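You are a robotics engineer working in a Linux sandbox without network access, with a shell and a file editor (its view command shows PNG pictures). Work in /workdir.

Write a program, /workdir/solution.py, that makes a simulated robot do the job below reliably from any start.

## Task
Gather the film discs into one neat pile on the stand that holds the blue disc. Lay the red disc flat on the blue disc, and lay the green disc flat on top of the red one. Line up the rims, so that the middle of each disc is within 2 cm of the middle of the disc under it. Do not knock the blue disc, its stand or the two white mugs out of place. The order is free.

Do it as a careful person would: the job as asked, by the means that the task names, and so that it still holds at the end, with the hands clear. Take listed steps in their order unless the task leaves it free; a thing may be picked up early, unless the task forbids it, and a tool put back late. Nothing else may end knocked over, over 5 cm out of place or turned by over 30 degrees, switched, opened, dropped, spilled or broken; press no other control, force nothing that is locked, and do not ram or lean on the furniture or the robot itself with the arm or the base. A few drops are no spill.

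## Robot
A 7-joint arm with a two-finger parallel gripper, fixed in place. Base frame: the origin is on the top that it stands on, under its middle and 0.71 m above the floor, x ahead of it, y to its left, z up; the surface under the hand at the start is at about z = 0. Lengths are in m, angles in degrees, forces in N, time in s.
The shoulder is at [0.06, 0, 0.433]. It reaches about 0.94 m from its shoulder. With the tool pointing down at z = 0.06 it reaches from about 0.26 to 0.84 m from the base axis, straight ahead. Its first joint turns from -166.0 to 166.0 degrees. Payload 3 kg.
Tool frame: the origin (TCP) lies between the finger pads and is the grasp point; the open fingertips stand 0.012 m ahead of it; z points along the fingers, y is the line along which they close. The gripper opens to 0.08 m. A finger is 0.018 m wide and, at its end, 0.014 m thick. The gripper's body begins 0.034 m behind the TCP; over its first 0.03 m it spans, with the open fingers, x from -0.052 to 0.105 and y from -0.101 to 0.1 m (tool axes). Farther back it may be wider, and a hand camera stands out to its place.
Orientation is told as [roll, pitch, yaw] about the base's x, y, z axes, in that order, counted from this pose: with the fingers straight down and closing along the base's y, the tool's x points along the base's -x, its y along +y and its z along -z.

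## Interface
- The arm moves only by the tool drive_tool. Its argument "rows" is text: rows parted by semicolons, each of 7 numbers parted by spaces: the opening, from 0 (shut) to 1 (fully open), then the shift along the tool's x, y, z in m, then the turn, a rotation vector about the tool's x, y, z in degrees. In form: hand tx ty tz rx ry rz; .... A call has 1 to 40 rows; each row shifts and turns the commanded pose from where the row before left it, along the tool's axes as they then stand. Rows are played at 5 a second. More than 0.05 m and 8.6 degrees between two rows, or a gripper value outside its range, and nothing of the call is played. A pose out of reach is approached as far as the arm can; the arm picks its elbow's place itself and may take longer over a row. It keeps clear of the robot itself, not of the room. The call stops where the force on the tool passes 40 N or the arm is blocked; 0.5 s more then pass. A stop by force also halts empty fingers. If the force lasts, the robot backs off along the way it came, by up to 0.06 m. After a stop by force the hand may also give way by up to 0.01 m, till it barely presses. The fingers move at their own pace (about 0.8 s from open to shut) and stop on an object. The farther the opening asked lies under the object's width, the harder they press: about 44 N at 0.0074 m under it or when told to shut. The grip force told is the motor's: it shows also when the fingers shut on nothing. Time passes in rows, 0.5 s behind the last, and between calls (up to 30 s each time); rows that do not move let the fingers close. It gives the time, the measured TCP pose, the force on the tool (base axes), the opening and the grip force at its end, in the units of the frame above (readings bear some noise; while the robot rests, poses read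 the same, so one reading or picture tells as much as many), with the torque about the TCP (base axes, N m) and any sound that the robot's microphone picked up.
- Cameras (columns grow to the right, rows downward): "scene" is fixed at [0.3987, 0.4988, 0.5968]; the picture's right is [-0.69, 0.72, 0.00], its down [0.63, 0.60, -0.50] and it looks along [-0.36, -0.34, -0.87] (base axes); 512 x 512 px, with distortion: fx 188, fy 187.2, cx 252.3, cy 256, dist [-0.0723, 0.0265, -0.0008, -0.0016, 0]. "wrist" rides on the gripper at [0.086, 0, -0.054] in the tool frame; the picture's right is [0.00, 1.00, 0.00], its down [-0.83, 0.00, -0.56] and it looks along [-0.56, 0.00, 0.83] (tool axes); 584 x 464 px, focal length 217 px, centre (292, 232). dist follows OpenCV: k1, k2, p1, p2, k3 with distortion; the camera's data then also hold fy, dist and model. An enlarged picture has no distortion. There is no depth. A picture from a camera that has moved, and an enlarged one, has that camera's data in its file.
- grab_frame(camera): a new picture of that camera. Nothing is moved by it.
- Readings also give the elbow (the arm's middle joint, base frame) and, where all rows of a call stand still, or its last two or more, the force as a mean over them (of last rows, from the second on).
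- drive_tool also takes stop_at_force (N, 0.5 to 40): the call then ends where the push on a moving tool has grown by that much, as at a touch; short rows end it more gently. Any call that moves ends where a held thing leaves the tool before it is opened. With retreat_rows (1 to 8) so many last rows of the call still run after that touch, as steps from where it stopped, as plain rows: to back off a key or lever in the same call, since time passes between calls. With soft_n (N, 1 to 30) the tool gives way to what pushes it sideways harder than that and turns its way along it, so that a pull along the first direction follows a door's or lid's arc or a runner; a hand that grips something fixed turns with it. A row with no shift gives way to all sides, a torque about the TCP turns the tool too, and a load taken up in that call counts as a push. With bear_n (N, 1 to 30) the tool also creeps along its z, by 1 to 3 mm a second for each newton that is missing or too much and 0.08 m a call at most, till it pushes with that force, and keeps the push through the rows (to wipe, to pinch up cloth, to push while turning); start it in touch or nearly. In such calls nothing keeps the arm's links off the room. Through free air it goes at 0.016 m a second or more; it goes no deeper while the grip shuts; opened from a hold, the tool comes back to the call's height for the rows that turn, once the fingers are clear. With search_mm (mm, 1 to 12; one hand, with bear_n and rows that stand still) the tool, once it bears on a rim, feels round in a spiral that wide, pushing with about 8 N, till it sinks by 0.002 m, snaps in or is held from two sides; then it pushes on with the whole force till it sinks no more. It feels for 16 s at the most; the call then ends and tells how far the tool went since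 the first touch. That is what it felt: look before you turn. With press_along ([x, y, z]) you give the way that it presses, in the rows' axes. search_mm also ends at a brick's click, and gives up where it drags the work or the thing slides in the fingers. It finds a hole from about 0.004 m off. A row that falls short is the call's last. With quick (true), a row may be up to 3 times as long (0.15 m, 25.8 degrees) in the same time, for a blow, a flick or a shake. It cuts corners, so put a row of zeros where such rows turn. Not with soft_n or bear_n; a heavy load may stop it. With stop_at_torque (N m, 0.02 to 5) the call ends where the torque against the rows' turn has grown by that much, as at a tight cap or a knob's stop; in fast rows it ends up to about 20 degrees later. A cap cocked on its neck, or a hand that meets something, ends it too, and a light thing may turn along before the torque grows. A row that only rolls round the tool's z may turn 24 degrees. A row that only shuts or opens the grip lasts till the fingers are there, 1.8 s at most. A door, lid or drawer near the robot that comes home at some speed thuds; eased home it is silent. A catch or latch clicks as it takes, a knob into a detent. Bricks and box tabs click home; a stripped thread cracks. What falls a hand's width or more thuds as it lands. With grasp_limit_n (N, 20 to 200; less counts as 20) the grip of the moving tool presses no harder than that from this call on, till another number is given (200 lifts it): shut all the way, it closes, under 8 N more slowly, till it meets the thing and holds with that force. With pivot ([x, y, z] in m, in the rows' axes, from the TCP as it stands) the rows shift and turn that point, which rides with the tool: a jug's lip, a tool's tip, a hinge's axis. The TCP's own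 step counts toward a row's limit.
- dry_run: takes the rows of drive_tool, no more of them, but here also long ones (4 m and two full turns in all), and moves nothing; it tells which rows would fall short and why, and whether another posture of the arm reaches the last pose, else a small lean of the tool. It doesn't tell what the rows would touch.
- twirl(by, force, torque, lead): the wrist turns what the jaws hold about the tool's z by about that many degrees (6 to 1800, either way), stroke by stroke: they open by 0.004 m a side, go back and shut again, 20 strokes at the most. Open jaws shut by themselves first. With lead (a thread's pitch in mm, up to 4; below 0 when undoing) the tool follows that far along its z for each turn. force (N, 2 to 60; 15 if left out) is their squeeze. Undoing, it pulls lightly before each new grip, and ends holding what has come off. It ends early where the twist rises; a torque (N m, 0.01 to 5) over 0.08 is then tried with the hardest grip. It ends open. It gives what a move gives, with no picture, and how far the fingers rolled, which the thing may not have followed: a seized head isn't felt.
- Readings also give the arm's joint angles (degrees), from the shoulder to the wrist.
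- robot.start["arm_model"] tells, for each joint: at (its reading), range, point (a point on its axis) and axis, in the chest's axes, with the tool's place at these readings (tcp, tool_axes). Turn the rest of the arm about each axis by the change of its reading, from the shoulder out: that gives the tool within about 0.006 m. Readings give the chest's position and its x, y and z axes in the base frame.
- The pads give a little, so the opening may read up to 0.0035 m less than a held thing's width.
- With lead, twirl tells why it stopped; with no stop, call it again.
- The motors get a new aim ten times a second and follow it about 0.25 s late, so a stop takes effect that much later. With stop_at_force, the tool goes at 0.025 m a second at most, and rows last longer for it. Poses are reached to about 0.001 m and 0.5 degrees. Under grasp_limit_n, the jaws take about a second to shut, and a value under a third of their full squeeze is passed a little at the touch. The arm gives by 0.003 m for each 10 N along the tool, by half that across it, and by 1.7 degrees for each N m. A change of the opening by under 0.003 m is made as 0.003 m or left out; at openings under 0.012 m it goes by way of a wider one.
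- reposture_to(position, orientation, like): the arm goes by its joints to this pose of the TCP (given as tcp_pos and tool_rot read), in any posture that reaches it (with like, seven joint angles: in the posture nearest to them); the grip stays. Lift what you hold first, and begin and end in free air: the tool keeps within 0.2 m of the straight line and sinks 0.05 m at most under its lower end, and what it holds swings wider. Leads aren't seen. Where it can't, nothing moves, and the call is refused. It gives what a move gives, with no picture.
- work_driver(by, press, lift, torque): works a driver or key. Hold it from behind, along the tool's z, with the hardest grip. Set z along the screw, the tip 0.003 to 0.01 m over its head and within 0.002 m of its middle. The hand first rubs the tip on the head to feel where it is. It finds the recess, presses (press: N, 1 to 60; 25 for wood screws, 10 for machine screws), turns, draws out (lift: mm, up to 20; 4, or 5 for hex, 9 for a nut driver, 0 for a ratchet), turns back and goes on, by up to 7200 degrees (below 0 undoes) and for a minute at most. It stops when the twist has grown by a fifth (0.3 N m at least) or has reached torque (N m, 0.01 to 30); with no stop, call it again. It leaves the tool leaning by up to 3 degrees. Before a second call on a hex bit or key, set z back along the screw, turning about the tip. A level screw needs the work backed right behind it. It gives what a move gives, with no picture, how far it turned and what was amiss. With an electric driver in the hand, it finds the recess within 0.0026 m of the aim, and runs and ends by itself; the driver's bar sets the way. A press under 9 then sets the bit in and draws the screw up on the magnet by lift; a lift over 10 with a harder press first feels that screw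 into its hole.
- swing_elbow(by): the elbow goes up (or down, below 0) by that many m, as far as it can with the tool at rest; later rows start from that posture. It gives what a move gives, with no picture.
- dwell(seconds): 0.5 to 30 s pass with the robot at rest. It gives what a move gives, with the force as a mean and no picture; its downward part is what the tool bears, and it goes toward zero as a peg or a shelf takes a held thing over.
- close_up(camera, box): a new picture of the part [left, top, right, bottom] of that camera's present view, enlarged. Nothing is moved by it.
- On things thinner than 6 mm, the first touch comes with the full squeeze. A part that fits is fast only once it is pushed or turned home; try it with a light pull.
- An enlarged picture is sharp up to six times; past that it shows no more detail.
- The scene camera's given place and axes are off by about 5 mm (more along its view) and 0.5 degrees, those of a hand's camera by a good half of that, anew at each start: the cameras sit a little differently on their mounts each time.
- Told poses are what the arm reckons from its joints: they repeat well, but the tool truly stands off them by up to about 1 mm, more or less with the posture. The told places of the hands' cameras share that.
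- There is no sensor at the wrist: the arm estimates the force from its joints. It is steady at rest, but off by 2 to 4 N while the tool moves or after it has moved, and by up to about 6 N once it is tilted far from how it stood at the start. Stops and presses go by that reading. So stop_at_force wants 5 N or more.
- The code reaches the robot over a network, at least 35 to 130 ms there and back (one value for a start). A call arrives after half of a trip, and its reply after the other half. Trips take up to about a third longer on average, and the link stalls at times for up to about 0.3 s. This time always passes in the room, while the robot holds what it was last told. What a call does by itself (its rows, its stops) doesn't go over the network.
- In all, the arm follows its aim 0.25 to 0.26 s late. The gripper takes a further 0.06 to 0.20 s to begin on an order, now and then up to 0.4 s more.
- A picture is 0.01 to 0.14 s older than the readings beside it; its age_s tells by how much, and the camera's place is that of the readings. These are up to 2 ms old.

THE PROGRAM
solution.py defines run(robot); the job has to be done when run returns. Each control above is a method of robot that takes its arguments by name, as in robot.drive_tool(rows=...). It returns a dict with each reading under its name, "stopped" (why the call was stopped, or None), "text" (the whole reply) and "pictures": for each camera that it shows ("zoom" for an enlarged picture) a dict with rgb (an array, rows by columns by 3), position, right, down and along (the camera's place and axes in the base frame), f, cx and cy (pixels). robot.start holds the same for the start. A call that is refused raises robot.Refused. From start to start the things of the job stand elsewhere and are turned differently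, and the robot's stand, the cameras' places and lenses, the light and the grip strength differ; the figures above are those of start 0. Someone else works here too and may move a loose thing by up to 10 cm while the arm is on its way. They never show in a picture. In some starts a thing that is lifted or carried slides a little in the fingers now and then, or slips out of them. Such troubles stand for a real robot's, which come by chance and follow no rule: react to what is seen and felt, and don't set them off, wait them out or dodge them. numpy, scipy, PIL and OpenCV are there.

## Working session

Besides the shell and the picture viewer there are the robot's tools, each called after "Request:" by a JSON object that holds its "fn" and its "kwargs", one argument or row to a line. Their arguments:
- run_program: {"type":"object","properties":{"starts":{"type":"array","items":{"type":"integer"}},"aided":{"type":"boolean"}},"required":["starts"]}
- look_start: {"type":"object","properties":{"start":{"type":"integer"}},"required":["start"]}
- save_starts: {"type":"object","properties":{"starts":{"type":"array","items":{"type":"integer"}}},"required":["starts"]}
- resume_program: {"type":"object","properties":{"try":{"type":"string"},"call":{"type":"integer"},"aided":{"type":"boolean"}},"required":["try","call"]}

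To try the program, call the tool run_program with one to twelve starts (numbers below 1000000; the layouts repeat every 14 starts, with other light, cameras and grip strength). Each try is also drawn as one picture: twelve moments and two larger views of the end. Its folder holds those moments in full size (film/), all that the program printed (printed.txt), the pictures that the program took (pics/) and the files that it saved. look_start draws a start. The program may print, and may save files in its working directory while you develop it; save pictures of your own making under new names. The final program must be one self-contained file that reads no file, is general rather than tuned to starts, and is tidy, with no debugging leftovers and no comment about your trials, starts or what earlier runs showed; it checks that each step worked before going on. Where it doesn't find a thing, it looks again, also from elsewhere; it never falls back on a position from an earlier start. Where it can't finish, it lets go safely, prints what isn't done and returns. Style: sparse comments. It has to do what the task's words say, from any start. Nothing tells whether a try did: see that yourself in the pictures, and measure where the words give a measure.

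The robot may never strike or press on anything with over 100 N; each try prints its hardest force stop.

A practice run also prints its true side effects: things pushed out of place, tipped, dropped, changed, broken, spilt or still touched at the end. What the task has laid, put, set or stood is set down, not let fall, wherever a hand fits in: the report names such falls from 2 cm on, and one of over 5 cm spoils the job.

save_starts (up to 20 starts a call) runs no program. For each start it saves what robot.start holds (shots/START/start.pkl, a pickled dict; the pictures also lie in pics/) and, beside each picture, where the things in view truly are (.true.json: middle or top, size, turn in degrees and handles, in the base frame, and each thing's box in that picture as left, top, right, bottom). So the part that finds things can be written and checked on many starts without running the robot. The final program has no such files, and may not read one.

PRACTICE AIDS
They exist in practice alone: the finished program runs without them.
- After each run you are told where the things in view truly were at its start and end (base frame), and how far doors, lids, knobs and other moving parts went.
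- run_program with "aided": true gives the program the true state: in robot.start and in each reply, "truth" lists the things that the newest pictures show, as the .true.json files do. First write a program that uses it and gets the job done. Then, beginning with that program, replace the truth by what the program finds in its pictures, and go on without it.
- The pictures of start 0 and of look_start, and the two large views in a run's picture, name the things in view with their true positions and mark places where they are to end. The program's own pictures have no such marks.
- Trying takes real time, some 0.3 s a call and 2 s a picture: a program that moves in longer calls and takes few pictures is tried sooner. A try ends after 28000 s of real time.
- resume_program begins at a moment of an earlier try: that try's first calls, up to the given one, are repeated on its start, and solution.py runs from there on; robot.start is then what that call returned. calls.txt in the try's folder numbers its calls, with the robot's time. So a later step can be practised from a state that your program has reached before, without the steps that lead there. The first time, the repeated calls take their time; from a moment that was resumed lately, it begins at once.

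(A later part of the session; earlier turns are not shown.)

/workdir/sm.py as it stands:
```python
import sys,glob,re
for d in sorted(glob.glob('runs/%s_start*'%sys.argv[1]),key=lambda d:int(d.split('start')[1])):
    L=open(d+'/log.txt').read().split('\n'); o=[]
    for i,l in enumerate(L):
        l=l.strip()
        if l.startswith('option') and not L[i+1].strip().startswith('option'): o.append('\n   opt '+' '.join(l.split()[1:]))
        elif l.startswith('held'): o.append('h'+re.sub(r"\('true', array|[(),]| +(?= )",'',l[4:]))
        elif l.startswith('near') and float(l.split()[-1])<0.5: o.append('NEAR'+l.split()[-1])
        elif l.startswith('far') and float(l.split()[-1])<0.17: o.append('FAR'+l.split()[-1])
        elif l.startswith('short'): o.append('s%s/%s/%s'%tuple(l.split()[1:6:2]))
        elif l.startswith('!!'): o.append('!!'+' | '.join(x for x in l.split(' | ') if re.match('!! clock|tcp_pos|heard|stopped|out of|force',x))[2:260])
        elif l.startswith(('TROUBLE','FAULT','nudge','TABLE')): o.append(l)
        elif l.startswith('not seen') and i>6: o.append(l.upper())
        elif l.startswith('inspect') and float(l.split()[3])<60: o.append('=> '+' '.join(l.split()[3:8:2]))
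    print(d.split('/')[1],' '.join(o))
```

```bash
cd /workdir && python sm.py 015
```

```text
015_start43 FAULT [8. 0. 0.] 
   opt 0.001 -1 -45 -45 [] h [-0.9 -0.7 55.9] known -1.0 [-1.5 0.1 54.9] h [-0.8 -0.7 55.9] known -0.9 [-1.4 0.7 55.3] s0.2/6.0/16.2 s-0.1/6.1/10.8 => 9.2 10.2 6.4 nudge lean 0 outward 62 sole 17.4 => 0.1 0.0 1.7 FAULT [  0.   0. -14.] 
   opt 0.001 -1 -45 -45 [] h [-1.7 -0.7 52.4] known -0.8 [-2.  0.3 51.1] h [-1.7 -0.9 52.4] known -1.7 [-2.9 0.3 51.6] s-26.6/-1.8/9.4 s-26.5/-1.8/9.4 => 5.2 9.3 24.5 nudge lean 0 outward -50 sole 16.2 => 0.4 0.1 1.9
015_start45 FAULT [ 0.  0. 10.] 
   opt 0.004 -1 -45 -35 [] h [-0.1 -0.9 52.6] known 0.4 [-1.3 -1.2 52.8] h [-0.1 -1. 52.6] known -0.1 [-1.1 -0.9 53.8] s12.1/-0.2/18.4 s11.9/-0.1/13.7 => 9.0 10.6 13.4 nudge lean 0 outward -217 sole 16.8 => 0.8 0.2 2.1 FAULT [ 6.  0. -8.] 
   opt 0.007 -1 -45 -25 [] FAR0.16 h [ 0.2 -1.3 53.7] known 0.6 [-1.  -1.  53.7] h [ 0.4 -0.9 53.6] known 0.2 [-0.7 -1.  54.1] s-23.9/7.4/9.1 s-23.8/7.4/9.1 => 4.6 8.7 23.0 nudge lean 24 outward -9 sole 16.0 => 6.9 9.4 7.7 nudge lean 12 outward -44 sole 17.6 => 7.2 8.5 2.5 nudge lean 12 outward -54 sole 18.5 => 0.6 0.2 3.5
015_start46 FAULT [-8.  0.  0.] 
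   opt 0.007 -1 -45 -25 [] h [ 0.4 -0.8 53.4] known 0.8 [ 0.6 -0.8 52.3] h [ 0.5 -0.9 53.4] known 0.4 [ 0.6 -0.6 52.7] s0.1/-8.9/15.6 s-0.2/-8.9/10.8 => 9.7 10.0 9.4 nudge lean 0 outward -126 sole 16.6 => 0.5 0.0 0.5 FAULT [ 0.  0. -9.] 
   opt 0.007 -1 -45 -25 [] h [-1.3 -0.9 53.3] known -0.6 [-1.3 -1.  52.8] h [-1.3 -0.9 53.4] known -1.3 [-0.3 -0.7 53.3] s-31.8/-1.1/9.2 s-31.8/-1.1/9.2 NOT SEEN GREEN WRIST => 4.0 8.7 30.0 TROUBLE the disc's low rim is out of reach => 4.4 8.9 30.0 TROUBLE the disc's low rim is out of reach => 4.2 8.9 29.5 TROUBLE the disc's low rim is out of reach => 4.2 8.9 29.7 TROUBLE the disc's low rim is out of reach => 4.1 8.9 29.7 TROUBLE the disc's low rim is out of reach => 4.6 9.0 29.6 TROUBLE the disc's low rim is out of reach => 4.3 8.9 29.7
015_start47 FAULT [ 0.  0. 10.] 
   opt 0.004 -1 -45 -35 [] h [-1. 0.6 52.6] known -0.5 [-0.2 1.3 51.7] h [-0.9 0.5 52.6] known -1.0 [-0.7 1.3 50.9] s9.1/-0.3/19.2 s9.2/-0.4/14.1 => 9.7 10.6 10.3 nudge lean 0 outward -216 sole 17.0 => 0.8 0.1 0.3 FAULT [ 6.  0. -8.] 
   opt 0.004 -1 -45 -35 [] h [-0.6 0.5 52.4] known -0.1 [-0.1 1.4 51.5] h [-0.6 0.5 52.5] known -0.6 [ 0.3 1.1 51.8] NOT SEEN GREEN WRIST NOT SEEN GREEN WRIST NOT SEEN GREEN WRIST => 1.5 8.8 43.0 nudge lean 12 outward -16 sole 13.3 => 6.2 9.8 9.8 nudge lean 0 outward -29 sole 16.9 => 6.9 9.3 1.8 nudge lean 0 outward -45 sole 18.1 => 6.7 8.8 1.7 nudge lean 0 outward -45 sole 18.5 => 6.7 8.8 1.3 nudge lean 0 outward -44 sole 18.5 => 6.6 8.7 1.2 nudge lean 0 outward -39 sole 18.5 => 6.6 8.7 1.3
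015_start48 FAULT [-8.  0.  0.] 
   opt 0.007 -1 -45 -25 [] h [-1.4 -1.1 52.8] known -0.3 [-1.9 -1.  53.4] h [-1.5 -1.3 52.9] known -1.4 [-2.3 -1.6 53.4] s0.8/-8.1/15.9 s0.9/-8.1/11.3 => 8.7 9.9 9.1 nudge lean 0 outward -137 sole 17.3 => -0.4 0.1 2.2 FAULT [ 0.  0. -9.] 
   opt 0.007 -1 -45 -25 [] h [-1. -1.1 53.7] known -0.1 [-0.9 -1.8 53.8] h [-1. -1.2 53.8] known -1.0 [-0.8 -1.4 53.9] s-12.9/0.6/9.0 s-12.9/0.6/8.9 => 7.1 8.8 10.5 nudge lean 12 outward -18 sole 18.0 => 1.0 0.1 3.9
015_start49 FAULT [ 0.  0. -9.] 
   opt 0.001 -1 -45 -45 [] h [-0.4 -0.9 52.8] known -0.4 [-0.3 -0.5 52. ] h [-0.4 -0.9 52.9] known -0.4 [ 0.2 -0.5 52.3] s-29.3/-2.2/10.9 s-29.3/-2.2/11.0 NOT SEEN RED WRIST => 4.3 10.5 28.2 TROUBLE the disc's low rim is out of reach => 4.5 10.5 28.2 TROUBLE the disc's low rim is out of reach => 4.6 10.5 28.1 TROUBLE the disc's low rim is out of reach => 4.6 10.5 28.0 TROUBLE the disc's low rim is out of reach => 4.4 10.5 28.2 TROUBLE the disc's low rim is out of reach => 4.4 10.5 28.0 TROUBLE the disc's low rim is out of reach => 4.2 10.5 28.1
015_start50 FAULT [8. 0. 0.] 
   opt 0.007 -1 -45 -25 [] h [-1. -0.9 53.9] known -0.5 [-2.8 -1.  53.2] h [-1.1 -1. 53.9] known -1.0 [-2.1 -1.2 53.5] s2.2/7.1/16.3 s2.3/7.1/11.5 => 9.6 10.3 8.3 nudge lean 0 outward 100 sole 16.9 => 0.6 0.1 1.6 FAULT [  0.   0. -14.] 
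   opt 0.007 -1 -45 -25 [] h [-0.5 -1.1 53. ] known -0.6 [-1.8 -1.  52.9] h [-0.5 -1.1 53. ] known -0.5 [-2.1 -0.8 52.9] s-26.7/0.1/9.1 s-26.6/0.1/9.1 => 5.0 8.9 24.5 nudge lean 24 outward -27 sole 16.2 => 7.1 9.5 7.4 nudge lean 12 outward 17 sole 17.6 => 7.5 9.3 2.1 nudge lean 0 outward -73 sole 18.2 => 7.5 9.1 1.9 nudge lean 0 outward -72 sole 18.4 => 7.1 9.1 1.9 nudge lean 0 outward -75 sole 18.0 => 7.6 9.1 1.7 nudge lean 0 outward -72 sole 18.4 => 7.5 9.3 1.6
015_start51 FAULT [-8.  0.  0.] 
   opt 0.001 -1 -45 -45 [] h [-1.4 -1.2 54. ] known -0.5 [-2.5 -0.9 53.9] h [-1.4 -1.2 54. ] known -1.4 [-2.1 -0.  53.7] s0.9/-9.7/16.0 s0.7/-9.8/10.9 => 9.1 10.8 10.0 nudge lean 0 outward -152 sole 17.4 => 0.0 0.1 1.3 FAULT [ 0.  0. -9.] 
   opt 0.001 -1 -45 -45 [] h [-2. -1.2 52.5] known -1.8 [-3.  -0.4 52.3] h [-2. -1.3 52.7] known -2.0 [-2.4 0.2 52.1] s-17.7/-0.8/9.2 s-17.7/-0.8/9.2 => 6.0 9.1 15.7 nudge lean 12 outward -47 sole 17.7 => 0.3 0.2 2.9
```

```bash
cd /workdir; ls; wc -l main.py; cat main.py
```

```text
exp.py
exp_aided.py
fault.py
kin.py
lib0.py
lib1.py
m.png
m1.png
m_scene.png
m_wrist.png
main.py
mk.sh
mont.py
mrec.py
pics
recl.py
runs
shots
show.py
sm.py
solution.py
start0
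summ.py
t0.png
t13.png
t2.py
t3.py
t4.png
t5.png
t6.png
t_fit.py
t_rough.py
vis.py
vis2.py
682 main.py
"""Takes the red and then the green film disc off their mugs and piles them on the blue disc.

A disc is pinched by its overhanging rim. Its far edge is set on the pile, and the lower finger
then lets the near edge down, so that the hole passes over the stand's spindle.
"""
import cv2
import numpy as np
from scipy.ndimage import map_coordinates
from scipy.optimize import least_squares
from scipy.spatial.transform import Rotation
import pickle  # dbg
np.set_printoptions(precision=1, suppress=True, linewidth=200)  # dbg
LOG = open("log.txt", "w") if __name__ != "main" else None  # dbg
REC, FAULT = [], {}  # dbg
def log(*a): LOG and (LOG.write(" ".join(map(str, a)) + "\n"), LOG.flush())  # dbg

UP = np.array([0.0, 0.0, 1.0])
DISC_R, LABEL_R, HUB_R, DISC_T = 0.06, 0.0585, 0.01875, 0.002
FULL_OPENING = 0.08
PICK_DIP, LAY_DIP = 8, 29  # degrees by which the fingers point below the level
GRASP_R = 0.051  # TCP to the disc's middle; any deeper and the lower finger meets the mug
FAR_EDGE = 0.057  # where the far edge is set down, from the pile's middle
PAD_CORNER = np.array([-0.009, 0.0, -0.005])
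HAND_BALLS = np.array([(0, 0.065, -0.07, 0.042), (0, -0.065, -0.07, 0.042), (0, 0, -0.07, 0.052),
                       (0.08, 0, -0.07, 0.045), (0, 0, -0.15, 0.055), (0, 0, -0.25, 0.1)])  # x, y, z, radius


class Trouble(Exception):
    pass


def unit(v):
    return v / np.linalg.norm(v, axis=-1, keepdims=True)


def level(heading):
    return np.array([np.cos(np.radians(heading)), np.sin(np.radians(heading)), 0.0])


def heading_of(v):
    return np.degrees(np.arctan2(v[1], v[0]))


def bearing(point):
    return heading_of(point - [0.06, 0, 0])


def apart(a, b):
    return np.linalg.norm((a - b)[:2])


def tilt_of(normal):
    return np.degrees(np.arctan2(np.hypot(*normal[:2]), normal[2]))


# Pictures

class View:
    """A picture with its camera; mount is the camera's shift and turn in its own axes."""

    def __init__(self, picture, mount):
        self.rgb = np.asarray(picture["rgb"], np.float32)
        self.size = np.array(self.rgb.shape[1::-1])
        self.told_pos = np.array(picture["position"], float)
        self.told_axes = np.array([picture["right"], picture["down"], picture["along"]], float).T
        self.f = picture["f"]
        self.K = np.array([[self.f, 0, picture["cx"] - 0.5],
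                           [0, picture.get("fy", self.f), picture["cy"] - 0.5], [0, 0, 1]])
        self.dist = np.array(picture.get("dist", np.zeros(5)), float)
        self.correct(mount)

    def correct(self, mount):
        self.pos = self.told_pos + self.told_axes @ mount[:3]
        self.axes = self.told_axes @ Rotation.from_rotvec(mount[3:]).as_matrix()

    def local(self, points):
        return (points - self.pos) @ self.axes

    def project(self, points):
        q = self.local(points)
        flat = q[..., :2] / np.maximum(q[..., 2:], 1e-4)
        if self.dist.any():
            q = np.c_[np.clip(flat.reshape(-1, 2), -2, 2), np.ones(flat.size // 2)]
            return cv2.projectPoints(q, np.zeros(3), np.zeros(3), self.K, self.dist)[0].reshape(flat.shape)
        return flat * np.diag(self.K)[:2] + self.K[:2, 2]

    def rays(self, pixels):
        flat = cv2.undistortPoints(np.reshape(pixels, (-1, 1, 2)).astype(float), self.K, self.dist)[:, 0]
        return unit(np.c_[flat, np.ones(len(flat))] @ self.axes.T)

    def inside(self, pixels, margin=0):
        return ((pixels >= margin) & (pixels <= self.size - 1 - margin)).all(-1)


def sample(image, pixels):
    return map_coordinates(image, [pixels[..., 1], pixels[..., 0]], order=1, mode="nearest")


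def tint(rgb, colour):
    """How strongly each pixel has a label's colour, and the mask of those that clearly do."""
    rgb = cv2.GaussianBlur(rgb, (0, 0), 0.7)
    r, g, b = np.moveaxis(rgb, -1, 0)
    if colour == "red":
        strength, share = r - g - 2 * np.maximum(g - b, 0) - np.maximum(b - g, 0), 0.14
    elif colour == "green":
        strength, share = g - np.maximum(r, b), 0.06
    else:
        strength, share = b - np.maximum(r, g), 0.12
    return strength, (strength > 6 + share * rgb.max(-1)).astype(np.float32)


def ring(centre, normal, radius, angles):
    a = unit(np.cross([0.0, 1.0, 0.0], normal))
    b = np.cross(normal, a)
    return centre + np.reshape(radius, (-1, 1)) * (np.outer(np.cos(angles), a) + np.outer(np.sin(angles), b))


def rough_discs(view, colour):
    """Middles of the level discs that blobs of this colour could be, the likeliest first."""
    mask = cv2.morphologyEx(tint(view.rgb, colour)[1], cv2.MORPH_CLOSE, np.ones((3, 3)))
    angles = np.linspace(0, 2 * np.pi, 36, endpoint=False)
    rng = np.random.default_rng(0)
    found = []
    for outline in cv2.findContours(mask.astype(np.uint8), cv2.RETR_EXTERNAL, cv2.CHAIN_APPROX_NONE)[0]:
        pixels = outline[view.inside(outline[:, 0], 1), 0]
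        if len(pixels) < 20 or cv2.contourArea(outline) < 30:
            continue
        rays = view.rays(pixels[:: 1 + len(pixels) // 200])
        if rays[:, 2].max() > -0.05:
            continue
        flat = rays[:, :2] / -rays[:, 2:]
        slack = np.maximum(-1 / (view.f * rays[:, 2]), 0.012 * np.ptp(flat, axis=0).max())
        terms = np.c_[2 * flat, np.ones(len(flat))]
        best = np.zeros(len(flat), bool)
        for draw in range(62):
            chosen = rng.choice(len(flat), 3, replace=False) if draw < 60 else best
            x = np.linalg.lstsq(terms[chosen], (flat[chosen] ** 2).sum(1), rcond=None)[0]
            radius = np.sqrt(max(x[2] + x[:2] @ x[:2], 1e-9))
            near = np.abs(np.linalg.norm(flat - x[:2], axis=1) - radius) < slack
            if near.sum() > best.sum():
                best = near
        centre = view.pos + np.r_[x[:2], -1.0] * LABEL_R / radius
        if -0.1 < centre[2] < 0.25 and 0.2 < np.hypot(*centre[:2]) < 1.15:
            within, beyond = (sample(mask, view.project(ring(centre, UP, k * LABEL_R, angles))).mean()
                              for k in (0.8, 1.3))
            found.append((best.mean() * within * (1 - beyond), centre))
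    return [centre for score, centre in sorted(found, key=lambda item: -item[0]) if score > 0.2]


def fit_disc(view, colour, centre, normal, reach):
    """Fits both edges of the label. Gives the middle and the normal of the top face, or None."""
    strength, mask = tint(view.rgb, colour)
    angles = np.r_[np.arange(120) / 120, np.arange(40) / 40] * 2 * np.pi
    outer = np.arange(160) < 120
    radii = np.where(outer, LABEL_R, HUB_R)
    scale = view.f / np.linalg.norm(centre - view.pos)

    def pose(x):
        return centre + x[:3], unit(normal + np.r_[x[3:], 0])

    def misses(x):
        return ((view.project(ring(*pose(x), radii[ok], angles[ok])) - edges[ok]) * across[ok]).sum(1)

    x = np.zeros(5)
    for share in (1, 1, 0.5, 0.25, 0):
        span = int(max(share * reach * scale, 4))
        points = view.project(ring(*pose(x), radii, angles))
        across = unit((view.project(ring(*pose(x), radii, angles + 0.01)) - points)[:, ::-1] * [1, -1])
        off_label = view.project(ring(*pose(x), radii + np.where(outer, 1e-3, -1e-3), angles)) - points
        across *= np.sign((across * off_label).sum(1))[:, None]
        steps = np.arange(-span - 3, span + 3.01, 0.5)
        grid = points[:, None] + steps[:, None] * across[:, None]
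        profile, coloured = np.maximum(sample(strength, grid), 0), sample(mask, grid) > 0.5
        drop = (profile[:, :-12] - profile[:, 12:]) * (coloured[:, :-12] & ~coloured[:, 12:])
        at = drop.argmax(1)
        window = np.take_along_axis(profile, at[:, None] + np.arange(13), 1)
        left = (window - window[:, -1:]) / np.maximum(window[:, :1] - window[:, -1:], 1e-3)
        edges = points + across * (steps[at] + 0.5 * np.clip(left, 0, 1).sum(1) - 0.25)[:, None]
        ok = (drop.max(1) > 6) & view.inside(edges, 4)
        if (ok & outer).sum() < 35:
            return None
        x = least_squares(lambda x: np.r_[misses(x), 10 * x[3:]], x, loss="cauchy",
                          f_scale=max(0.6, span / 8), x_scale=[1e-3] * 3 + [0.02] * 2).x
    close = np.abs(misses(x)) < max(1.0, 0.0004 * scale)
    fit_disc.info = int((close & outer[ok]).sum()), int((close & ~outer[ok]).sum())  # dbg
    return pose(x) if (close & outer[ok]).sum() >= 60 else None


def calibrate(sightings):
    """The wrist camera's mount error that best explains level discs seen from several poses."""
    keys = sorted({sighting[0] for sighting in sightings})
    rows = [np.c_[np.diag([1 / 0.003] * 3 + [1 / 0.006] * 3), np.zeros((6, 3 * len(keys)))]]
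    values = [np.zeros(6)]
    for key, position, axes, centre, normal in sightings:
        place = -np.kron([k == key for k in keys], np.eye(3))
        noise = 0.0025 * np.linalg.norm(centre)
        rows += [np.c_[axes, axes @ np.cross(centre, np.eye(3)), place] / noise,
                 np.c_[np.zeros((3, 3)), axes @ np.cross(normal, np.eye(3)), 0 * place][:2] / 0.006]
        values += [-(position + axes @ centre) / noise, -(axes @ normal)[:2] / 0.006]
    return np.linalg.lstsq(np.vstack(rows), np.concatenate(values), rcond=None)[0][:6]


def handle_headings(view, top):
    """The headings in which something pale, like the mug's handle, juts out under a disc."""
    rgb = cv2.GaussianBlur(view.rgb, (0, 0), 1.0) + 4
    pale = rgb.min(-1) / rgb.max(-1)
    headings = np.arange(0, 360, 3)
    points = np.array([ring(top - depth * UP, UP, 0.072, np.radians(headings)) for depth in (0.03, 0.04, 0.05)])
    crossing = points + (view.pos - points) * (top[2] - points[..., 2:]) / (view.pos[2] - points[..., 2:])
    seen = (np.linalg.norm(crossing - top, axis=-1) > DISC_R + 0.002).all(0)
    paleness = sample(pale, view.project(points)).mean(0)
    peak = paleness - np.maximum(np.roll(paleness, 5), np.roll(paleness, -5))
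    return headings[seen & (peak > 0.12)]


def bar_ends(view, upper, column, slack):
    """For each row, how much a dark upright bar seems to end there, and in which column."""
    image = np.log(cv2.GaussianBlur(view.rgb.mean(-1), (0, 0), 1.0) + 8)[:: 1 if upper else -1]
    half = int(round(DISC_T / 2 * view.f / 0.123))
    down = cv2.blur(np.roll(image, 3, 0) - np.roll(image, -3, 0), (2 * half - 5, 1))
    right = cv2.blur(np.roll(image, 3, 1) - np.roll(image, -3, 1), (1, half + 1))
    left_side, right_side = np.roll(right, half, 1), -np.roll(right, -half, 1)
    sides = np.roll(np.minimum(left_side, right_side), -half // 2 - 3, 0)
    goes_on = np.roll(np.maximum(left_side + right_side, 0), half // 2 + 4, 0)
    score = np.minimum(down, sides) + 0.3 * np.minimum(down, 2 * np.abs(sides)) - 0.25 * goes_on
    score[:12] = score[-12:] = 0
    first = int(column) - slack
    score = score[:: 1 if upper else -1, first:first + 2 * slack + 1]
    return score.max(1), first + score.argmax(1)


class Eyes:
    def __init__(self, robot, start_pose):
        self.robot = robot
        self.mounts = {"wrist": np.zeros(6), "scene": np.zeros(6)}
        first = View(robot.start["pictures"]["wrist"], self.mounts["wrist"])
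        self.tool_in_camera = first.local(start_pose[0]), first.axes.T @ start_pose[1]
        self.sightings = []
        self.tops = {}
        self.moves = {"red": 0, "green": 0, "blue": 0}
        self.last_view = None

    def frame(self, camera):
        return View(self.robot.grab_frame(camera=camera)["pictures"][camera], self.mounts[camera])

    def zoom(self, camera, frame, middle, half):
        half = np.minimum(half * frame.size / frame.size.min(), (frame.size - 1) / 2)
        middle = np.clip(middle, half, frame.size - 1 - half)
        box = [int(v) for v in np.r_[middle - half, middle + half]]
        reply = self.robot.close_up(camera=camera, box=box)
        REC.append(dict(pic=reply["pictures"]["zoom"], mount=self.mounts[camera], camera=camera, truth=reply.get("truth")))  # dbg
        self.truth = [(np.array(t["centre"]), t["tilt"]) for t in reply.get("truth") or [] if t["name"] == "film disc"]  # dbg
        return View(reply["pictures"]["zoom"], self.mounts[camera])

    def sight(self, colour, guess=None, normal=UP, camera="wrist"):
        """Measures a disc from where the camera is. Gives (middle of its top, normal), or None."""
        frame = self.frame(camera)
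        for seed in ([] if guess is None else [guess]) + rough_discs(frame, colour)[:3]:
            if frame.local(seed)[2] < 0.03 or not frame.inside(frame.project(seed)):
                continue
            rim = frame.project(ring(seed, normal, DISC_R, np.arange(24) * np.pi / 12))
            half = max(0.7 * np.ptp(rim, axis=0).max(), 40)
            view = self.zoom(camera, frame, (rim.min(0) + rim.max(0)) / 2, half)
            fit = fit_disc(view, colour, seed, normal, 0.008)
            for centre in [] if fit else rough_discs(view, colour)[:2]:
                fit = fit or fit_disc(view, colour, centre, UP, 0.012)
            REC[-1].update(colour=colour, seed=seed, normal=normal, fit=fit)  # dbg
            if fit:
                return self.note(colour, camera, view, *fit)
        log("   not seen", colour, camera)  # dbg
        return None

    def note(self, colour, camera, view, top, normal):
        if camera == "wrist":
            if colour in self.tops and np.linalg.norm(top - self.tops[colour]) > 0.016:
                self.moves[colour] += 1
            if tilt_of(normal) < 2:
                own_top, own_normal = view.local(top), normal @ view.axes
                key = colour, self.moves[colour]
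                self.sightings.append((key, view.told_pos, view.told_axes, own_top, own_normal))
                self.mounts[camera] = calibrate(self.sightings)
                view.correct(self.mounts[camera])
                top, normal = view.pos + view.axes @ own_top, view.axes @ own_normal
        self.tops[colour] = top
        self.last_view = view
        log("   saw", colour, camera, top * 1000, "tilt %.1f" % tilt_of(normal), fit_disc.info, "mount", self.mounts[camera][:3] * 1000, *[("err", (top - c - 0.001 * UP) * 1000, t) for c, t in sorted(self.truth, key=lambda t: np.linalg.norm(t[0] - top))[:1]])  # dbg
        return top, normal

    def tool_pose(self, view):
        return view.told_pos + view.told_axes @ self.tool_in_camera[0], view.told_axes @ self.tool_in_camera[1]

    def held(self, known):
        """The pinched disc's middle in the tool frame, from the two ends of its edge, and whether both showed."""
        frame = self.frame("wrist")
        position, axes = self.tool_pose(frame)
        spot = position + axes @ [0.058, 0, 0.065]
        view = self.zoom("wrist", frame, frame.project(spot), 48)
        scores, columns = bar_ends(view, True, view.project(spot)[0], 24)
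< truncated lines 335-428 >
... np.degrees(spin) / count]
                rows.append(" ".join(f"{value:.5f}" for value in row))
                axes = axes @ Rotation.from_rotvec(spin / count).as_matrix()
            position, axes = goal, goal_axes
        return rows

    def play(self, rows, **options):
        for first in range(0, len(rows), 40):
            reply = self.robot.drive_tool(rows="; ".join(rows[first:first + 40]), **options)
            self.read(reply)
            if reply["stopped"] or "reach" in reply["text"] or "sound" in reply["text"] or "heard" in reply["text"]: log("!!", reply["text"].replace("\n", " | "))  # dbg
            self.reply = reply  # dbg
            if reply["stopped"]:
                raise Trouble(f"the arm was stopped ({reply['stopped']})")

    def move(self, *poses, step=0.04, exact=True, **options):
        self.play(self.rows(poses, step, 7), **options)
        if exact and np.linalg.norm(self.pose[0] - poses[-1][0]) > 0.004:
            raise Trouble("a pose was out of reach")

    def shift(self, offset, step=0.002, **options):
        self.move(moved(self.pose, offset), step=step, **options)

    def grip(self, width):
        self.opening = width / FULL_OPENING
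        self.play([f"{self.opening:.4f} 0 0 0 0 0 0"] * (1 if width else 3))

    def reaches(self, poses):
        return "short" not in self.robot.dry_run(rows="; ".join(self.rows(poses, 0.3, 45)))["text"]


# The job

class Job:
    def __init__(self, robot):
        self.arm = Arm(robot)
        self.eyes = Eyes(robot, self.arm.pose)
        self.mugs = {}
        self.pile = None
        self.off_spindle = np.zeros(3)
        self.tried = []
        self.way_back = None

    def spindle(self):
        return self.pile - self.off_spindle

    def rise(self):
        """Goes up and points the fingers down."""
        position, axes = self.arm.pose
        back = (position - 0.02 * axes[:, 2])[:2]
        poses = [(np.r_[back, max(position[2], 0.24)], axes)]
        if axes[2, 2] > -0.8:
            poses.append((np.r_[back, 0.27], hand_axes(heading_of(axes[:, 2]), 90, np.sign(axes[2, 1]))))
        self.arm.move(*poses, exact=False)

    def find(self, colour):
        """Looks for a disc from here, with the scene camera, and then from other places."""
        fit = self.eyes.sight(colour, self.eyes.tops.get(colour)) or self.eyes.sight(colour, camera="scene")
        for heading, radius in ((50, 0.5), (85, 0.5), (85, 0.7), (50, 0.7), (15, 0.7), (15, 0.45), (-30, 0.5)):
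            if fit is None:
                self.arm.move(above(radius * level(heading) + 0.18 * UP), exact=False)
                fit = self.eyes.sight(colour)
        if fit is None:
            raise Trouble(f"the {colour} disc was not found")
        return fit[0]

    def inspect(self, colour):
        """Measures a disc from above."""
        top = self.eyes.tops[colour]
        for _ in range(4):
            self.arm.move(above(np.r_[top[:2], max(top[2], 0.06)]), exact=False)
            fit = self.eyes.sight(colour, top)
            if fit and apart(fit[0], top) < 0.04:
                return fit
            top = fit[0] if fit else self.find(colour)
        raise Trouble(f"the {colour} disc could not be measured")

    def lay_path(self, heading, side):
        pose = lay_pose(self.pile, heading, side, np.array([0, 0, GRASP_R]), 0)
        back = moved(pose, -0.04 * level(heading) - 0.01 * UP)
        return [moved(pose, 0.13 * UP), pose, back, moved(back, 0.15 * UP)]

    def lay_options(self, side):
        """(cost, heading) of the ways to come at the pile, the best first."""
        headings = [(swing, bearing(self.pile) + side * swing) for swing in range(15, 76, 10)]
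        return sorted((crowding(self.lay_path(heading, side)[2], self.mugs.values()) + 0.0003 * abs(swing - 44),
                       heading) for swing, heading in headings)

    def plan(self, colour, top, handles):
        """The side and the headings for taking and laying that keep clear and are in reach."""
        others = [self.pile] + [place for name, place in self.mugs.items() if name != colour]
        options = []
        for side in (-1, 1):
            for swing in range(35, 76, 10):
                heading = bearing(top) + side * swing
                cost = crowding(pick_poses(top, heading, side)[2], others) + 0.0003 * abs(swing - 49)
                cost += 0.02 * (side > 0) + 0.015 * self.tried.count((colour, side, swing))
                cost += any(level(handle) @ level(heading) < -0.8 for handle in handles)
                options += [(cost + more, side, swing, lay) for more, lay in self.lay_options(side)[:3]]
        for cost, side, swing, lay in sorted(options):
            heading = bearing(top) + side * swing
            poses = pick_poses(top, heading, side)
            log("   option %.3f" % cost, side, "%.0f %.0f" % (heading - bearing(top), lay - bearing(self.pile)), handles)  # dbg
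            if self.arm.reaches(poses + [moved(poses[-1], 0.11 * UP)] + self.lay_path(lay, side)):
                self.tried.append((colour, side, swing))
                return side, heading, lay
        raise Trouble(f"the {colour} disc is out of reach")

    def take(self, colour, top, heading, side):
        """Pinches the disc and lifts it. Gives its middle in the tool frame."""
        arm = self.arm
        arm.opening = 0.06 / FULL_OPENING
        for stage in (0, 1, 3):
            poses = pick_poses(top, heading, side)
            if stage == 3:
                arm.move(poses[2])
            arm.move(poses[stage], step=0.015 if stage == 3 else 0.04)
            fit = self.eyes.sight(colour, top)
            if fit is None or np.linalg.norm(fit[0] - top) > (0.005 if stage == 3 else 0.02):
                raise Trouble(f"the {colour} disc was no longer in its place")
            top = fit[0]
        self.mugs[colour] = top
        self.way_back = top, heading, side
        position, axes = self.eyes.tool_pose(self.eyes.last_view)
        arm.grip(0)
        self.eyes.moves[colour] += 1
        if not arm.holding():
            raise Trouble(f"the fingers missed the {colour} disc")
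        arm.shift(0.11 * UP, step=0.02)
        return np.array([(top - position) @ axes[:, 0], 0, GRASP_R + 0.002])

    def sight_pile(self, under):
        """Measures the pile with a disc in the hand, from elsewhere too if need be."""
        start = self.arm.pose
        for offset in ([0, 0, 0], [0, 0, 0.08], [-0.08, 0, 0.12], [0, -0.08, 0.12]):
            if any(offset):
                self.arm.move(moved(start, offset), exact=False)
            fit = self.eyes.sight(under, self.pile)
            if fit and tilt_of(fit[1]) < 3:
                self.pile = fit[0]
                return
        raise Trouble(f"the {under} disc was not found lying on the stand")

    def aim(self, under, heading, side, known):
        """Brings the disc's far edge down to just over the pile. Gives the heading and the disc's middle."""
        arm, held, stage = self.arm, known, 0
        for _ in range(12):
            gap, step = ((0.13, 0.04), (0.025, 0.02), (0.008, 0.005))[stage]
            pile, last = self.pile, held
            arm.move(lay_pose(self.spindle(), heading, side, held, gap), step=step)
            if not arm.holding():
                raise Trouble("the disc slipped out of the fingers")
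            if stage < 2:
                self.sight_pile(under)
            if apart(self.pile, pile) > 0.03:
                ways = (way for _, way in self.lay_options(side) if arm.reaches(self.lay_path(way, side)))
                heading, stage = next(ways, heading), 0
                continue
            if stage > 0:
                held, sure = self.eyes.held(known)
                known = held if sure else known
            if stage == 2 and np.linalg.norm(held - last) < 0.002:
                held = held + FAULT.get("held", 0)  # dbg
                arm.move(lay_pose(self.spindle(), heading, side, held, 0.003), step=step)
                return heading, held
            stage = min(stage + 1, 2)
        raise Trouble("the disc could not be lined up with the pile")

    def lower(self, colour, heading, held):
        """Lets the near edge down on the lower finger and draws the finger out. Gives the disc's offset."""
        arm, spindle, ahead, left = self.arm, self.spindle(), level(heading), level(heading + 90)
        arm.grip(0.016)
        arm.shift(-max(0.057 - held[2], 0) * arm.pose[1][:, 2])
        for width, tilt in ((0.06, np.radians(16)), (0.08, np.radians(11))):
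            arm.grip(width)
            guess = spindle + (FAR_EDGE - DISC_R * np.cos(tilt)) * ahead + (DISC_R * np.sin(tilt) + DISC_T) * UP
            fit = self.eyes.sight(colour, guess, np.sin(tilt) * ahead + np.cos(tilt) * UP)
            if fit and fit[1] @ ahead > 0.1:
                middle = fit[0] - DISC_T / 2 * fit[1] - spindle
                short, aside = FAR_EDGE - middle @ ahead - DISC_R * fit[1][2], middle @ left
                log("   short %.1f lateral %.1f tilt %.1f" % (short * 1000, aside * 1000, tilt_of(fit[1])))  # dbg
                push = ahead * min(short - 0.0005, 0.012) * (short > 0.002)
                push -= left * np.clip(aside, -0.005, 0.005) * (abs(aside) > 0.002)
                push *= FAULT.get("push", 1)  # dbg
                if push.any():
                    arm.shift(push)
        drop = arm.pose[0][2] - self.eyes.tops["blue"][2] - 0.0485  # any lower and the hand meets the table
        arm.shift(-0.003 * UP)
        arm.shift(-max(drop - 0.003, 0) * (UP + 0.5 * ahead))
        arm.shift(-0.02 * ahead)
        self.eyes.tops[colour] = spindle + DISC_T * UP
        fit = self.eyes.sight(colour, spindle + DISC_T * UP)
        threaded = fit and tilt_of(fit[1]) < 2 and apart(fit[0], spindle) < 0.004
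        return (fit[0] - spindle) * [1, 1, 0] if threaded else np.zeros(3)

    def nudge(self, top, normal, further):
        """Pushes a disc that rests on the spindle's tip by its low rim, so that it drops over the spindle."""
        arm, spindle = self.arm, self.spindle()
        outward = unit((top - spindle + 0.02 * normal) * [1, 1, 0])
        ahead, left = level(bearing(spindle)), level(bearing(spindle) + 90)
        sole = max(min(spindle[2] - 0.007, top[2] - DISC_R * np.hypot(*normal[:2]) - 0.007), spindle[2] - 0.014)
        corner = 0.0095 * np.clip(4 * outward @ ahead, -1, 1) * ahead + 0.013 * np.clip(4 * outward @ left, -1, 1) * left
        turn = [(arm.pose[0], arm.pose[1]), (arm.pose[0], hand_axes(bearing(spindle) + 180, 90, 1))]
        for lean in np.radians([0, 12, 24, 34]):
            z = np.sin(lean) * ahead - np.cos(lean) * UP
            axes = np.array([np.cross(-left, z), -left, z]).T
            end = spindle + (DISC_R - further) * outward + corner
            end = end + z * ((spindle[2] - sole - 0.009 * np.sin(lean)) / np.cos(lean) - 0.012), axes
            start = moved(end, (apart(top, spindle) + 0.008) * outward)
            if arm.reaches(turn + [moved(start, 0.12 * UP + 0.015 * ahead), moved(start, 0.015 * ahead), end]):
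                break
        else:
            raise Trouble("the disc's low rim is out of reach")
        log("   nudge lean %.0f" % np.degrees(lean), "outward %.0f" % (heading_of(outward) - bearing(spindle)), "sole %.1f" % (sole * 1000))  # dbg
        arm.opening = 0
        try:
            arm.move(turn[1], moved(start, 0.12 * UP), moved(start, 0.04 * UP))
            arm.move(start, step=0.005, stop_at_force=10)
            arm.move(end, step=0.001, stop_at_force=10)
            arm.move(start)
        finally:
            arm.move(moved(arm.pose, 0.15 * UP), *turn[::-1], exact=False)
            arm.grip(FULL_OPENING)

    def let_go(self):
        """Sets a disc that is still held back on its mug, opens the hand and backs off."""
        arm = self.arm
        if arm.holding():
            grasp = pick_poses(*self.way_back)[-1]
            arm.move((np.r_[arm.pose[0][:2], max(arm.pose[0][2], 0.22)], arm.pose[1]),
                     moved(grasp, 0.11 * UP), exact=False)
            arm.move(moved(grasp, 0.002 * UP), step=0.01, exact=False)
        if arm.opening < 0.7:
            arm.grip(0.06)
        if arm.pose[0][2] < 0.16:
            arm.shift(-0.03 * arm.pose[1][:, 2] * [1, 1, 0], step=0.01, exact=False)

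    def pile_up(self, colour, under):
        """Looks where the disc is and does what that calls for, till it lies flat on the pile."""
        offset, nudges, why = np.zeros(3), 0, "it does not lie flat on the pile"
        for steps_left in range(7, -1, -1):
            top, normal = self.inspect(colour)
            height = top[2] - self.pile[2] - DISC_T
            log("inspect", colour, "height %.1f tilt %.1f apart %.1f" % (height * 1000, tilt_of(normal), apart(top, self.pile) * 1000), self.arm.reply["clock"])  # dbg
            if tilt_of(normal) < 2.5 and abs(height) < 0.004:
                self.pile, self.off_spindle = top, offset
                return
            on_mug = tilt_of(normal) < 5 and height > 0.04
            if not (on_mug or apart(top, self.pile) < 0.05 and height > -0.004):
                raise Trouble(f"the {colour} disc has fallen where the fingers cannot get under it")
            if not steps_left:
                break
            try:
                if on_mug:
                    side, heading, lay = self.plan(colour, top, handle_headings(self.eyes.last_view, top))
                    held = self.take(colour, top, heading, side)
                    offset = self.lower(colour, *self.aim(under, lay, side, held))
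                else:
                    nudges += 1
                    self.nudge(top, normal, 0.0015 * min(nudges - 1, 2))
            except Trouble as trouble:
                why = trouble
                log("TROUBLE", why)  # dbg
                self.let_go()
            self.rise()
        raise Trouble(why)

    def survey(self):
        self.mugs = {colour: self.find(colour) for colour in ("red", "green")}
        self.find("blue")
        self.pile = self.inspect("blue")[0]


def run(robot):
    job = Job(robot)
    to_do = [("red", "blue"), ("green", "red")]
    try:
        job.survey()
        while to_do:
            job.pile_up(*to_do[0])
            to_do.pop(0)
        print("The red and the green disc lie flat on the blue one.")
    except (Trouble, robot.Refused) as trouble:
        print("Not done:", " and ".join(f"the {a} disc on the {b} one" for a, b in to_do), f"({trouble}).")
        for step in (job.let_go, job.rise):
            try:
                step()
            except (Trouble, robot.Refused) as trouble:
                print(f"While letting go: {trouble}.")
    finally:  # dbg
        pickle.dump([dict(r, pic=dict(r["pic"], rgb=cv2.imencode(".jpg", r["pic"]["rgb"][..., ::-1], [1, 97, cv2.IMWRITE_JPEG_SAMPLING_FACTOR, cv2.IMWRITE_JPEG_SAMPLING_FACTOR_444])[1])) for r in REC], open("rec.pkl", "wb"))  # dbg
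```

```bash
cd /workdir; sed -n 262,372p main.py; cat fault.py; cat sm.py
```

```text
            half = max(0.7 * np.ptp(rim, axis=0).max(), 40)
            view = self.zoom(camera, frame, (rim.min(0) + rim.max(0)) / 2, half)
            fit = fit_disc(view, colour, seed, normal, 0.008)
            for centre in [] if fit else rough_discs(view, colour)[:2]:
                fit = fit or fit_disc(view, colour, centre, UP, 0.012)
            REC[-1].update(colour=colour, seed=seed, normal=normal, fit=fit)  # dbg
            if fit:
                return self.note(colour, camera, view, *fit)
        log("   not seen", colour, camera)  # dbg
        return None

    def note(self, colour, camera, view, top, normal):
        if camera == "wrist":
            if colour in self.tops and np.linalg.norm(top - self.tops[colour]) > 0.016:
                self.moves[colour] += 1
            if tilt_of(normal) < 2:
                own_top, own_normal = view.local(top), normal @ view.axes
                key = colour, self.moves[colour]
                self.sightings.append((key, view.told_pos, view.told_axes, own_top, own_normal))
                self.mounts[camera] = calibrate(self.sightings)
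                view.correct(self.mounts[camera])
                top, normal = view.pos + view.axes @ own_top, view.axes @ own_normal
        self.tops[colour] = top
        self.last_view = view
        log("   saw", colour, camera, top * 1000, "tilt %.1f" % tilt_of(normal), fit_disc.info, "mount", self.mounts[camera][:3] * 1000, *[("err", (top - c - 0.001 * UP) * 1000, t) for c, t in sorted(self.truth, key=lambda t: np.linalg.norm(t[0] - top))[:1]])  # dbg
        return top, normal

    def tool_pose(self, view):
        return view.told_pos + view.told_axes @ self.tool_in_camera[0], view.told_axes @ self.tool_in_camera[1]

    def held(self, known):
        """The pinched disc's middle in the tool frame, from the two ends of its edge, and whether both showed."""
        frame = self.frame("wrist")
        position, axes = self.tool_pose(frame)
        spot = position + axes @ [0.058, 0, 0.065]
        view = self.zoom("wrist", frame, frame.project(spot), 48)
        scores, columns = bar_ends(view, True, view.project(spot)[0], 24)
        row = scores.argmax()
        log("   far", columns[row], row, "%.2f" % scores[row])  # dbg
        REC[-1].update(kind="far", pose=(position, axes))  # dbg
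        if scores[row] < 0.1:
            return known, False
        position, axes = self.tool_pose(view)
        eye, far = (view.pos - position) @ axes, view.rays([columns[row], row])[0] @ axes
        base = eye + DISC_R * unit(np.cross(far, [0, 1, 0]))

        spot = position + axes @ (PAD_CORNER + [0, eye[1] + 0.123 * far[1], 0])
        view = self.zoom("wrist", frame, frame.project(spot), 48)
        column, pad_row = view.project(spot).astype(int)
        scores, columns = bar_ends(view, False, column, 8)
        ends = pad_row + np.flatnonzero(scores[pad_row:pad_row + 130] > 0.25)
        row = ends[0] + scores[ends[0]:ends[0] + 8].argmax() if len(ends) else pad_row + 10
        log("   near", columns[row] - column, row - pad_row, "%.2f" % scores[row])  # dbg
        REC[-1].update(kind="near", pose=(position, axes))  # dbg
        near = view.rays([column, row])[0] @ self.tool_pose(view)[1]
        length = DISC_R / np.tan(np.arccos(near @ far) / 2)
        if not len(ends):
            # The near end is behind the pads, so the disc has slid straight out or swung sideways.
            # Too long a guess sets it down short, which can be put right.
            slid, swung = (known - base)[::2] / far[::2]
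            slid = min(slid, (0.0645 - base[2]) / far[2]) if slid < swung + 0.03 else swung
            length = max(length, slid, swung) + 0.0015
        centre = base + length * far
        log("   held", centre * 1000, "known %.1f" % (known[0] * 1000), *[("true", (c - position) @ axes * 1000) for c, t in self.truth if t > 20])  # dbg
        return (centre, len(ends) > 0) if 0.045 < centre[2] < 0.07 else (known, False)


# Poses

def hand_axes(heading, dip, side):
    """Fingers along the heading and dipped; side is 1 for the camera on their left, -1 on their right."""
    cos, sin = np.cos(np.radians(dip)), np.sin(np.radians(dip))
    z, y = cos * level(heading) - sin * UP, side * (sin * level(heading) + cos * UP)
    return np.array([np.cross(y, z), y, z]).T


def above(top):
    return top - 0.03 * level(bearing(top)) + 0.17 * UP, hand_axes(bearing(top) + 90, 90, 1)


def moved(pose, offset):
    return pose[0] + offset, pose[1]


def pick_poses(top, heading, side):
    """Two poses to look from, the one before the rim, and the grasp."""
    ahead, axes = level(heading), hand_axes(heading, PICK_DIP, side)
    grasp = top + 0.057 * ahead - (0.057 + GRASP_R) * axes[:, 2], axes
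    return [(top - 0.09 * ahead + 0.11 * UP, hand_axes(heading, 45, side)),
            (top - 0.10 * ahead + 0.07 * UP, axes), moved(grasp, -0.04 * ahead), grasp]


def lay_pose(pile, heading, side, held, gap):
    """Holds the disc's far edge that gap over the pile."""
    axes = hand_axes(heading, LAY_DIP, side)
    return pile + gap * UP + FAR_EDGE * level(heading) - axes @ (held + [0, 0, DISC_R]), axes


def crowding(pose, tops):
    """By how much the hand lacks a good clearance from what stands at these discs' places."""
    balls = pose[0] + HAND_BALLS[:, :3] @ pose[1].T
    gap = 0.015
    for top in tops:
        beside = np.maximum(np.linalg.norm((balls - top)[:, :2], axis=1) - 0.065, 0)
        over = np.maximum(balls[:, 2] - top[2] - 0.005, 0)
        gap = min(gap, (np.hypot(beside, over) - HAND_BALLS[:, 3]).min())
    return 0.015 - gap


class Arm:
    def __init__(self, robot):

_pile_up = Job.pile_up
def pile_up(self, colour, under):
    k = int(self.arm.robot.start["tcp_pos"][2] * 1e4) + (colour == "green") * 3
    FAULT.update(push=0, held=np.array([[0, 0, -9], [0, 0, 10], [8, 0, 0], [-8, 0, 0], [6, 0, -8], [0, 0, -14]][k % 6]) * 1e-3)
    log("FAULT", FAULT["held"] * 1000)
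    _pile_up(self, colour, under)
Job.pile_up = pile_up
import sys,glob,re
for d in sorted(glob.glob('runs/%s_start*'%sys.argv[1]),key=lambda d:int(d.split('start')[1])):
    L=open(d+'/log.txt').read().split('\n'); o=[]
    for i,l in enumerate(L):
        l=l.strip()
        if l.startswith('option') and not L[i+1].strip().startswith('option'): o.append('\n   opt '+' '.join(l.split()[1:]))
        elif l.startswith('held'): o.append('h'+re.sub(r"\('true', array|[(),]| +(?= )",'',l[4:]))
        elif l.startswith('near') and float(l.split()[-1])<0.5: o.append('NEAR'+l.split()[-1])
        elif l.startswith('far') and float(l.split()[-1])<0.17: o.append('FAR'+l.split()[-1])
        elif l.startswith('short'): o.append('s%s/%s/%s'%tuple(l.split()[1:6:2]))
        elif l.startswith('!!'): o.append('!!'+' | '.join(x for x in l.split(' | ') if re.match('!! clock|tcp_pos|heard|stopped|out of|force',x))[2:260])
        elif l.startswith(('TROUBLE','FAULT','nudge','TABLE')): o.append(l)
        elif l.startswith('not seen') and i>6: o.append(l.upper())
        elif l.startswith('inspect') and float(l.split()[3])<60: o.append('=> '+' '.join(l.split()[3:8:2]))
    print(d.split('/')[1],' '.join(o))
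```

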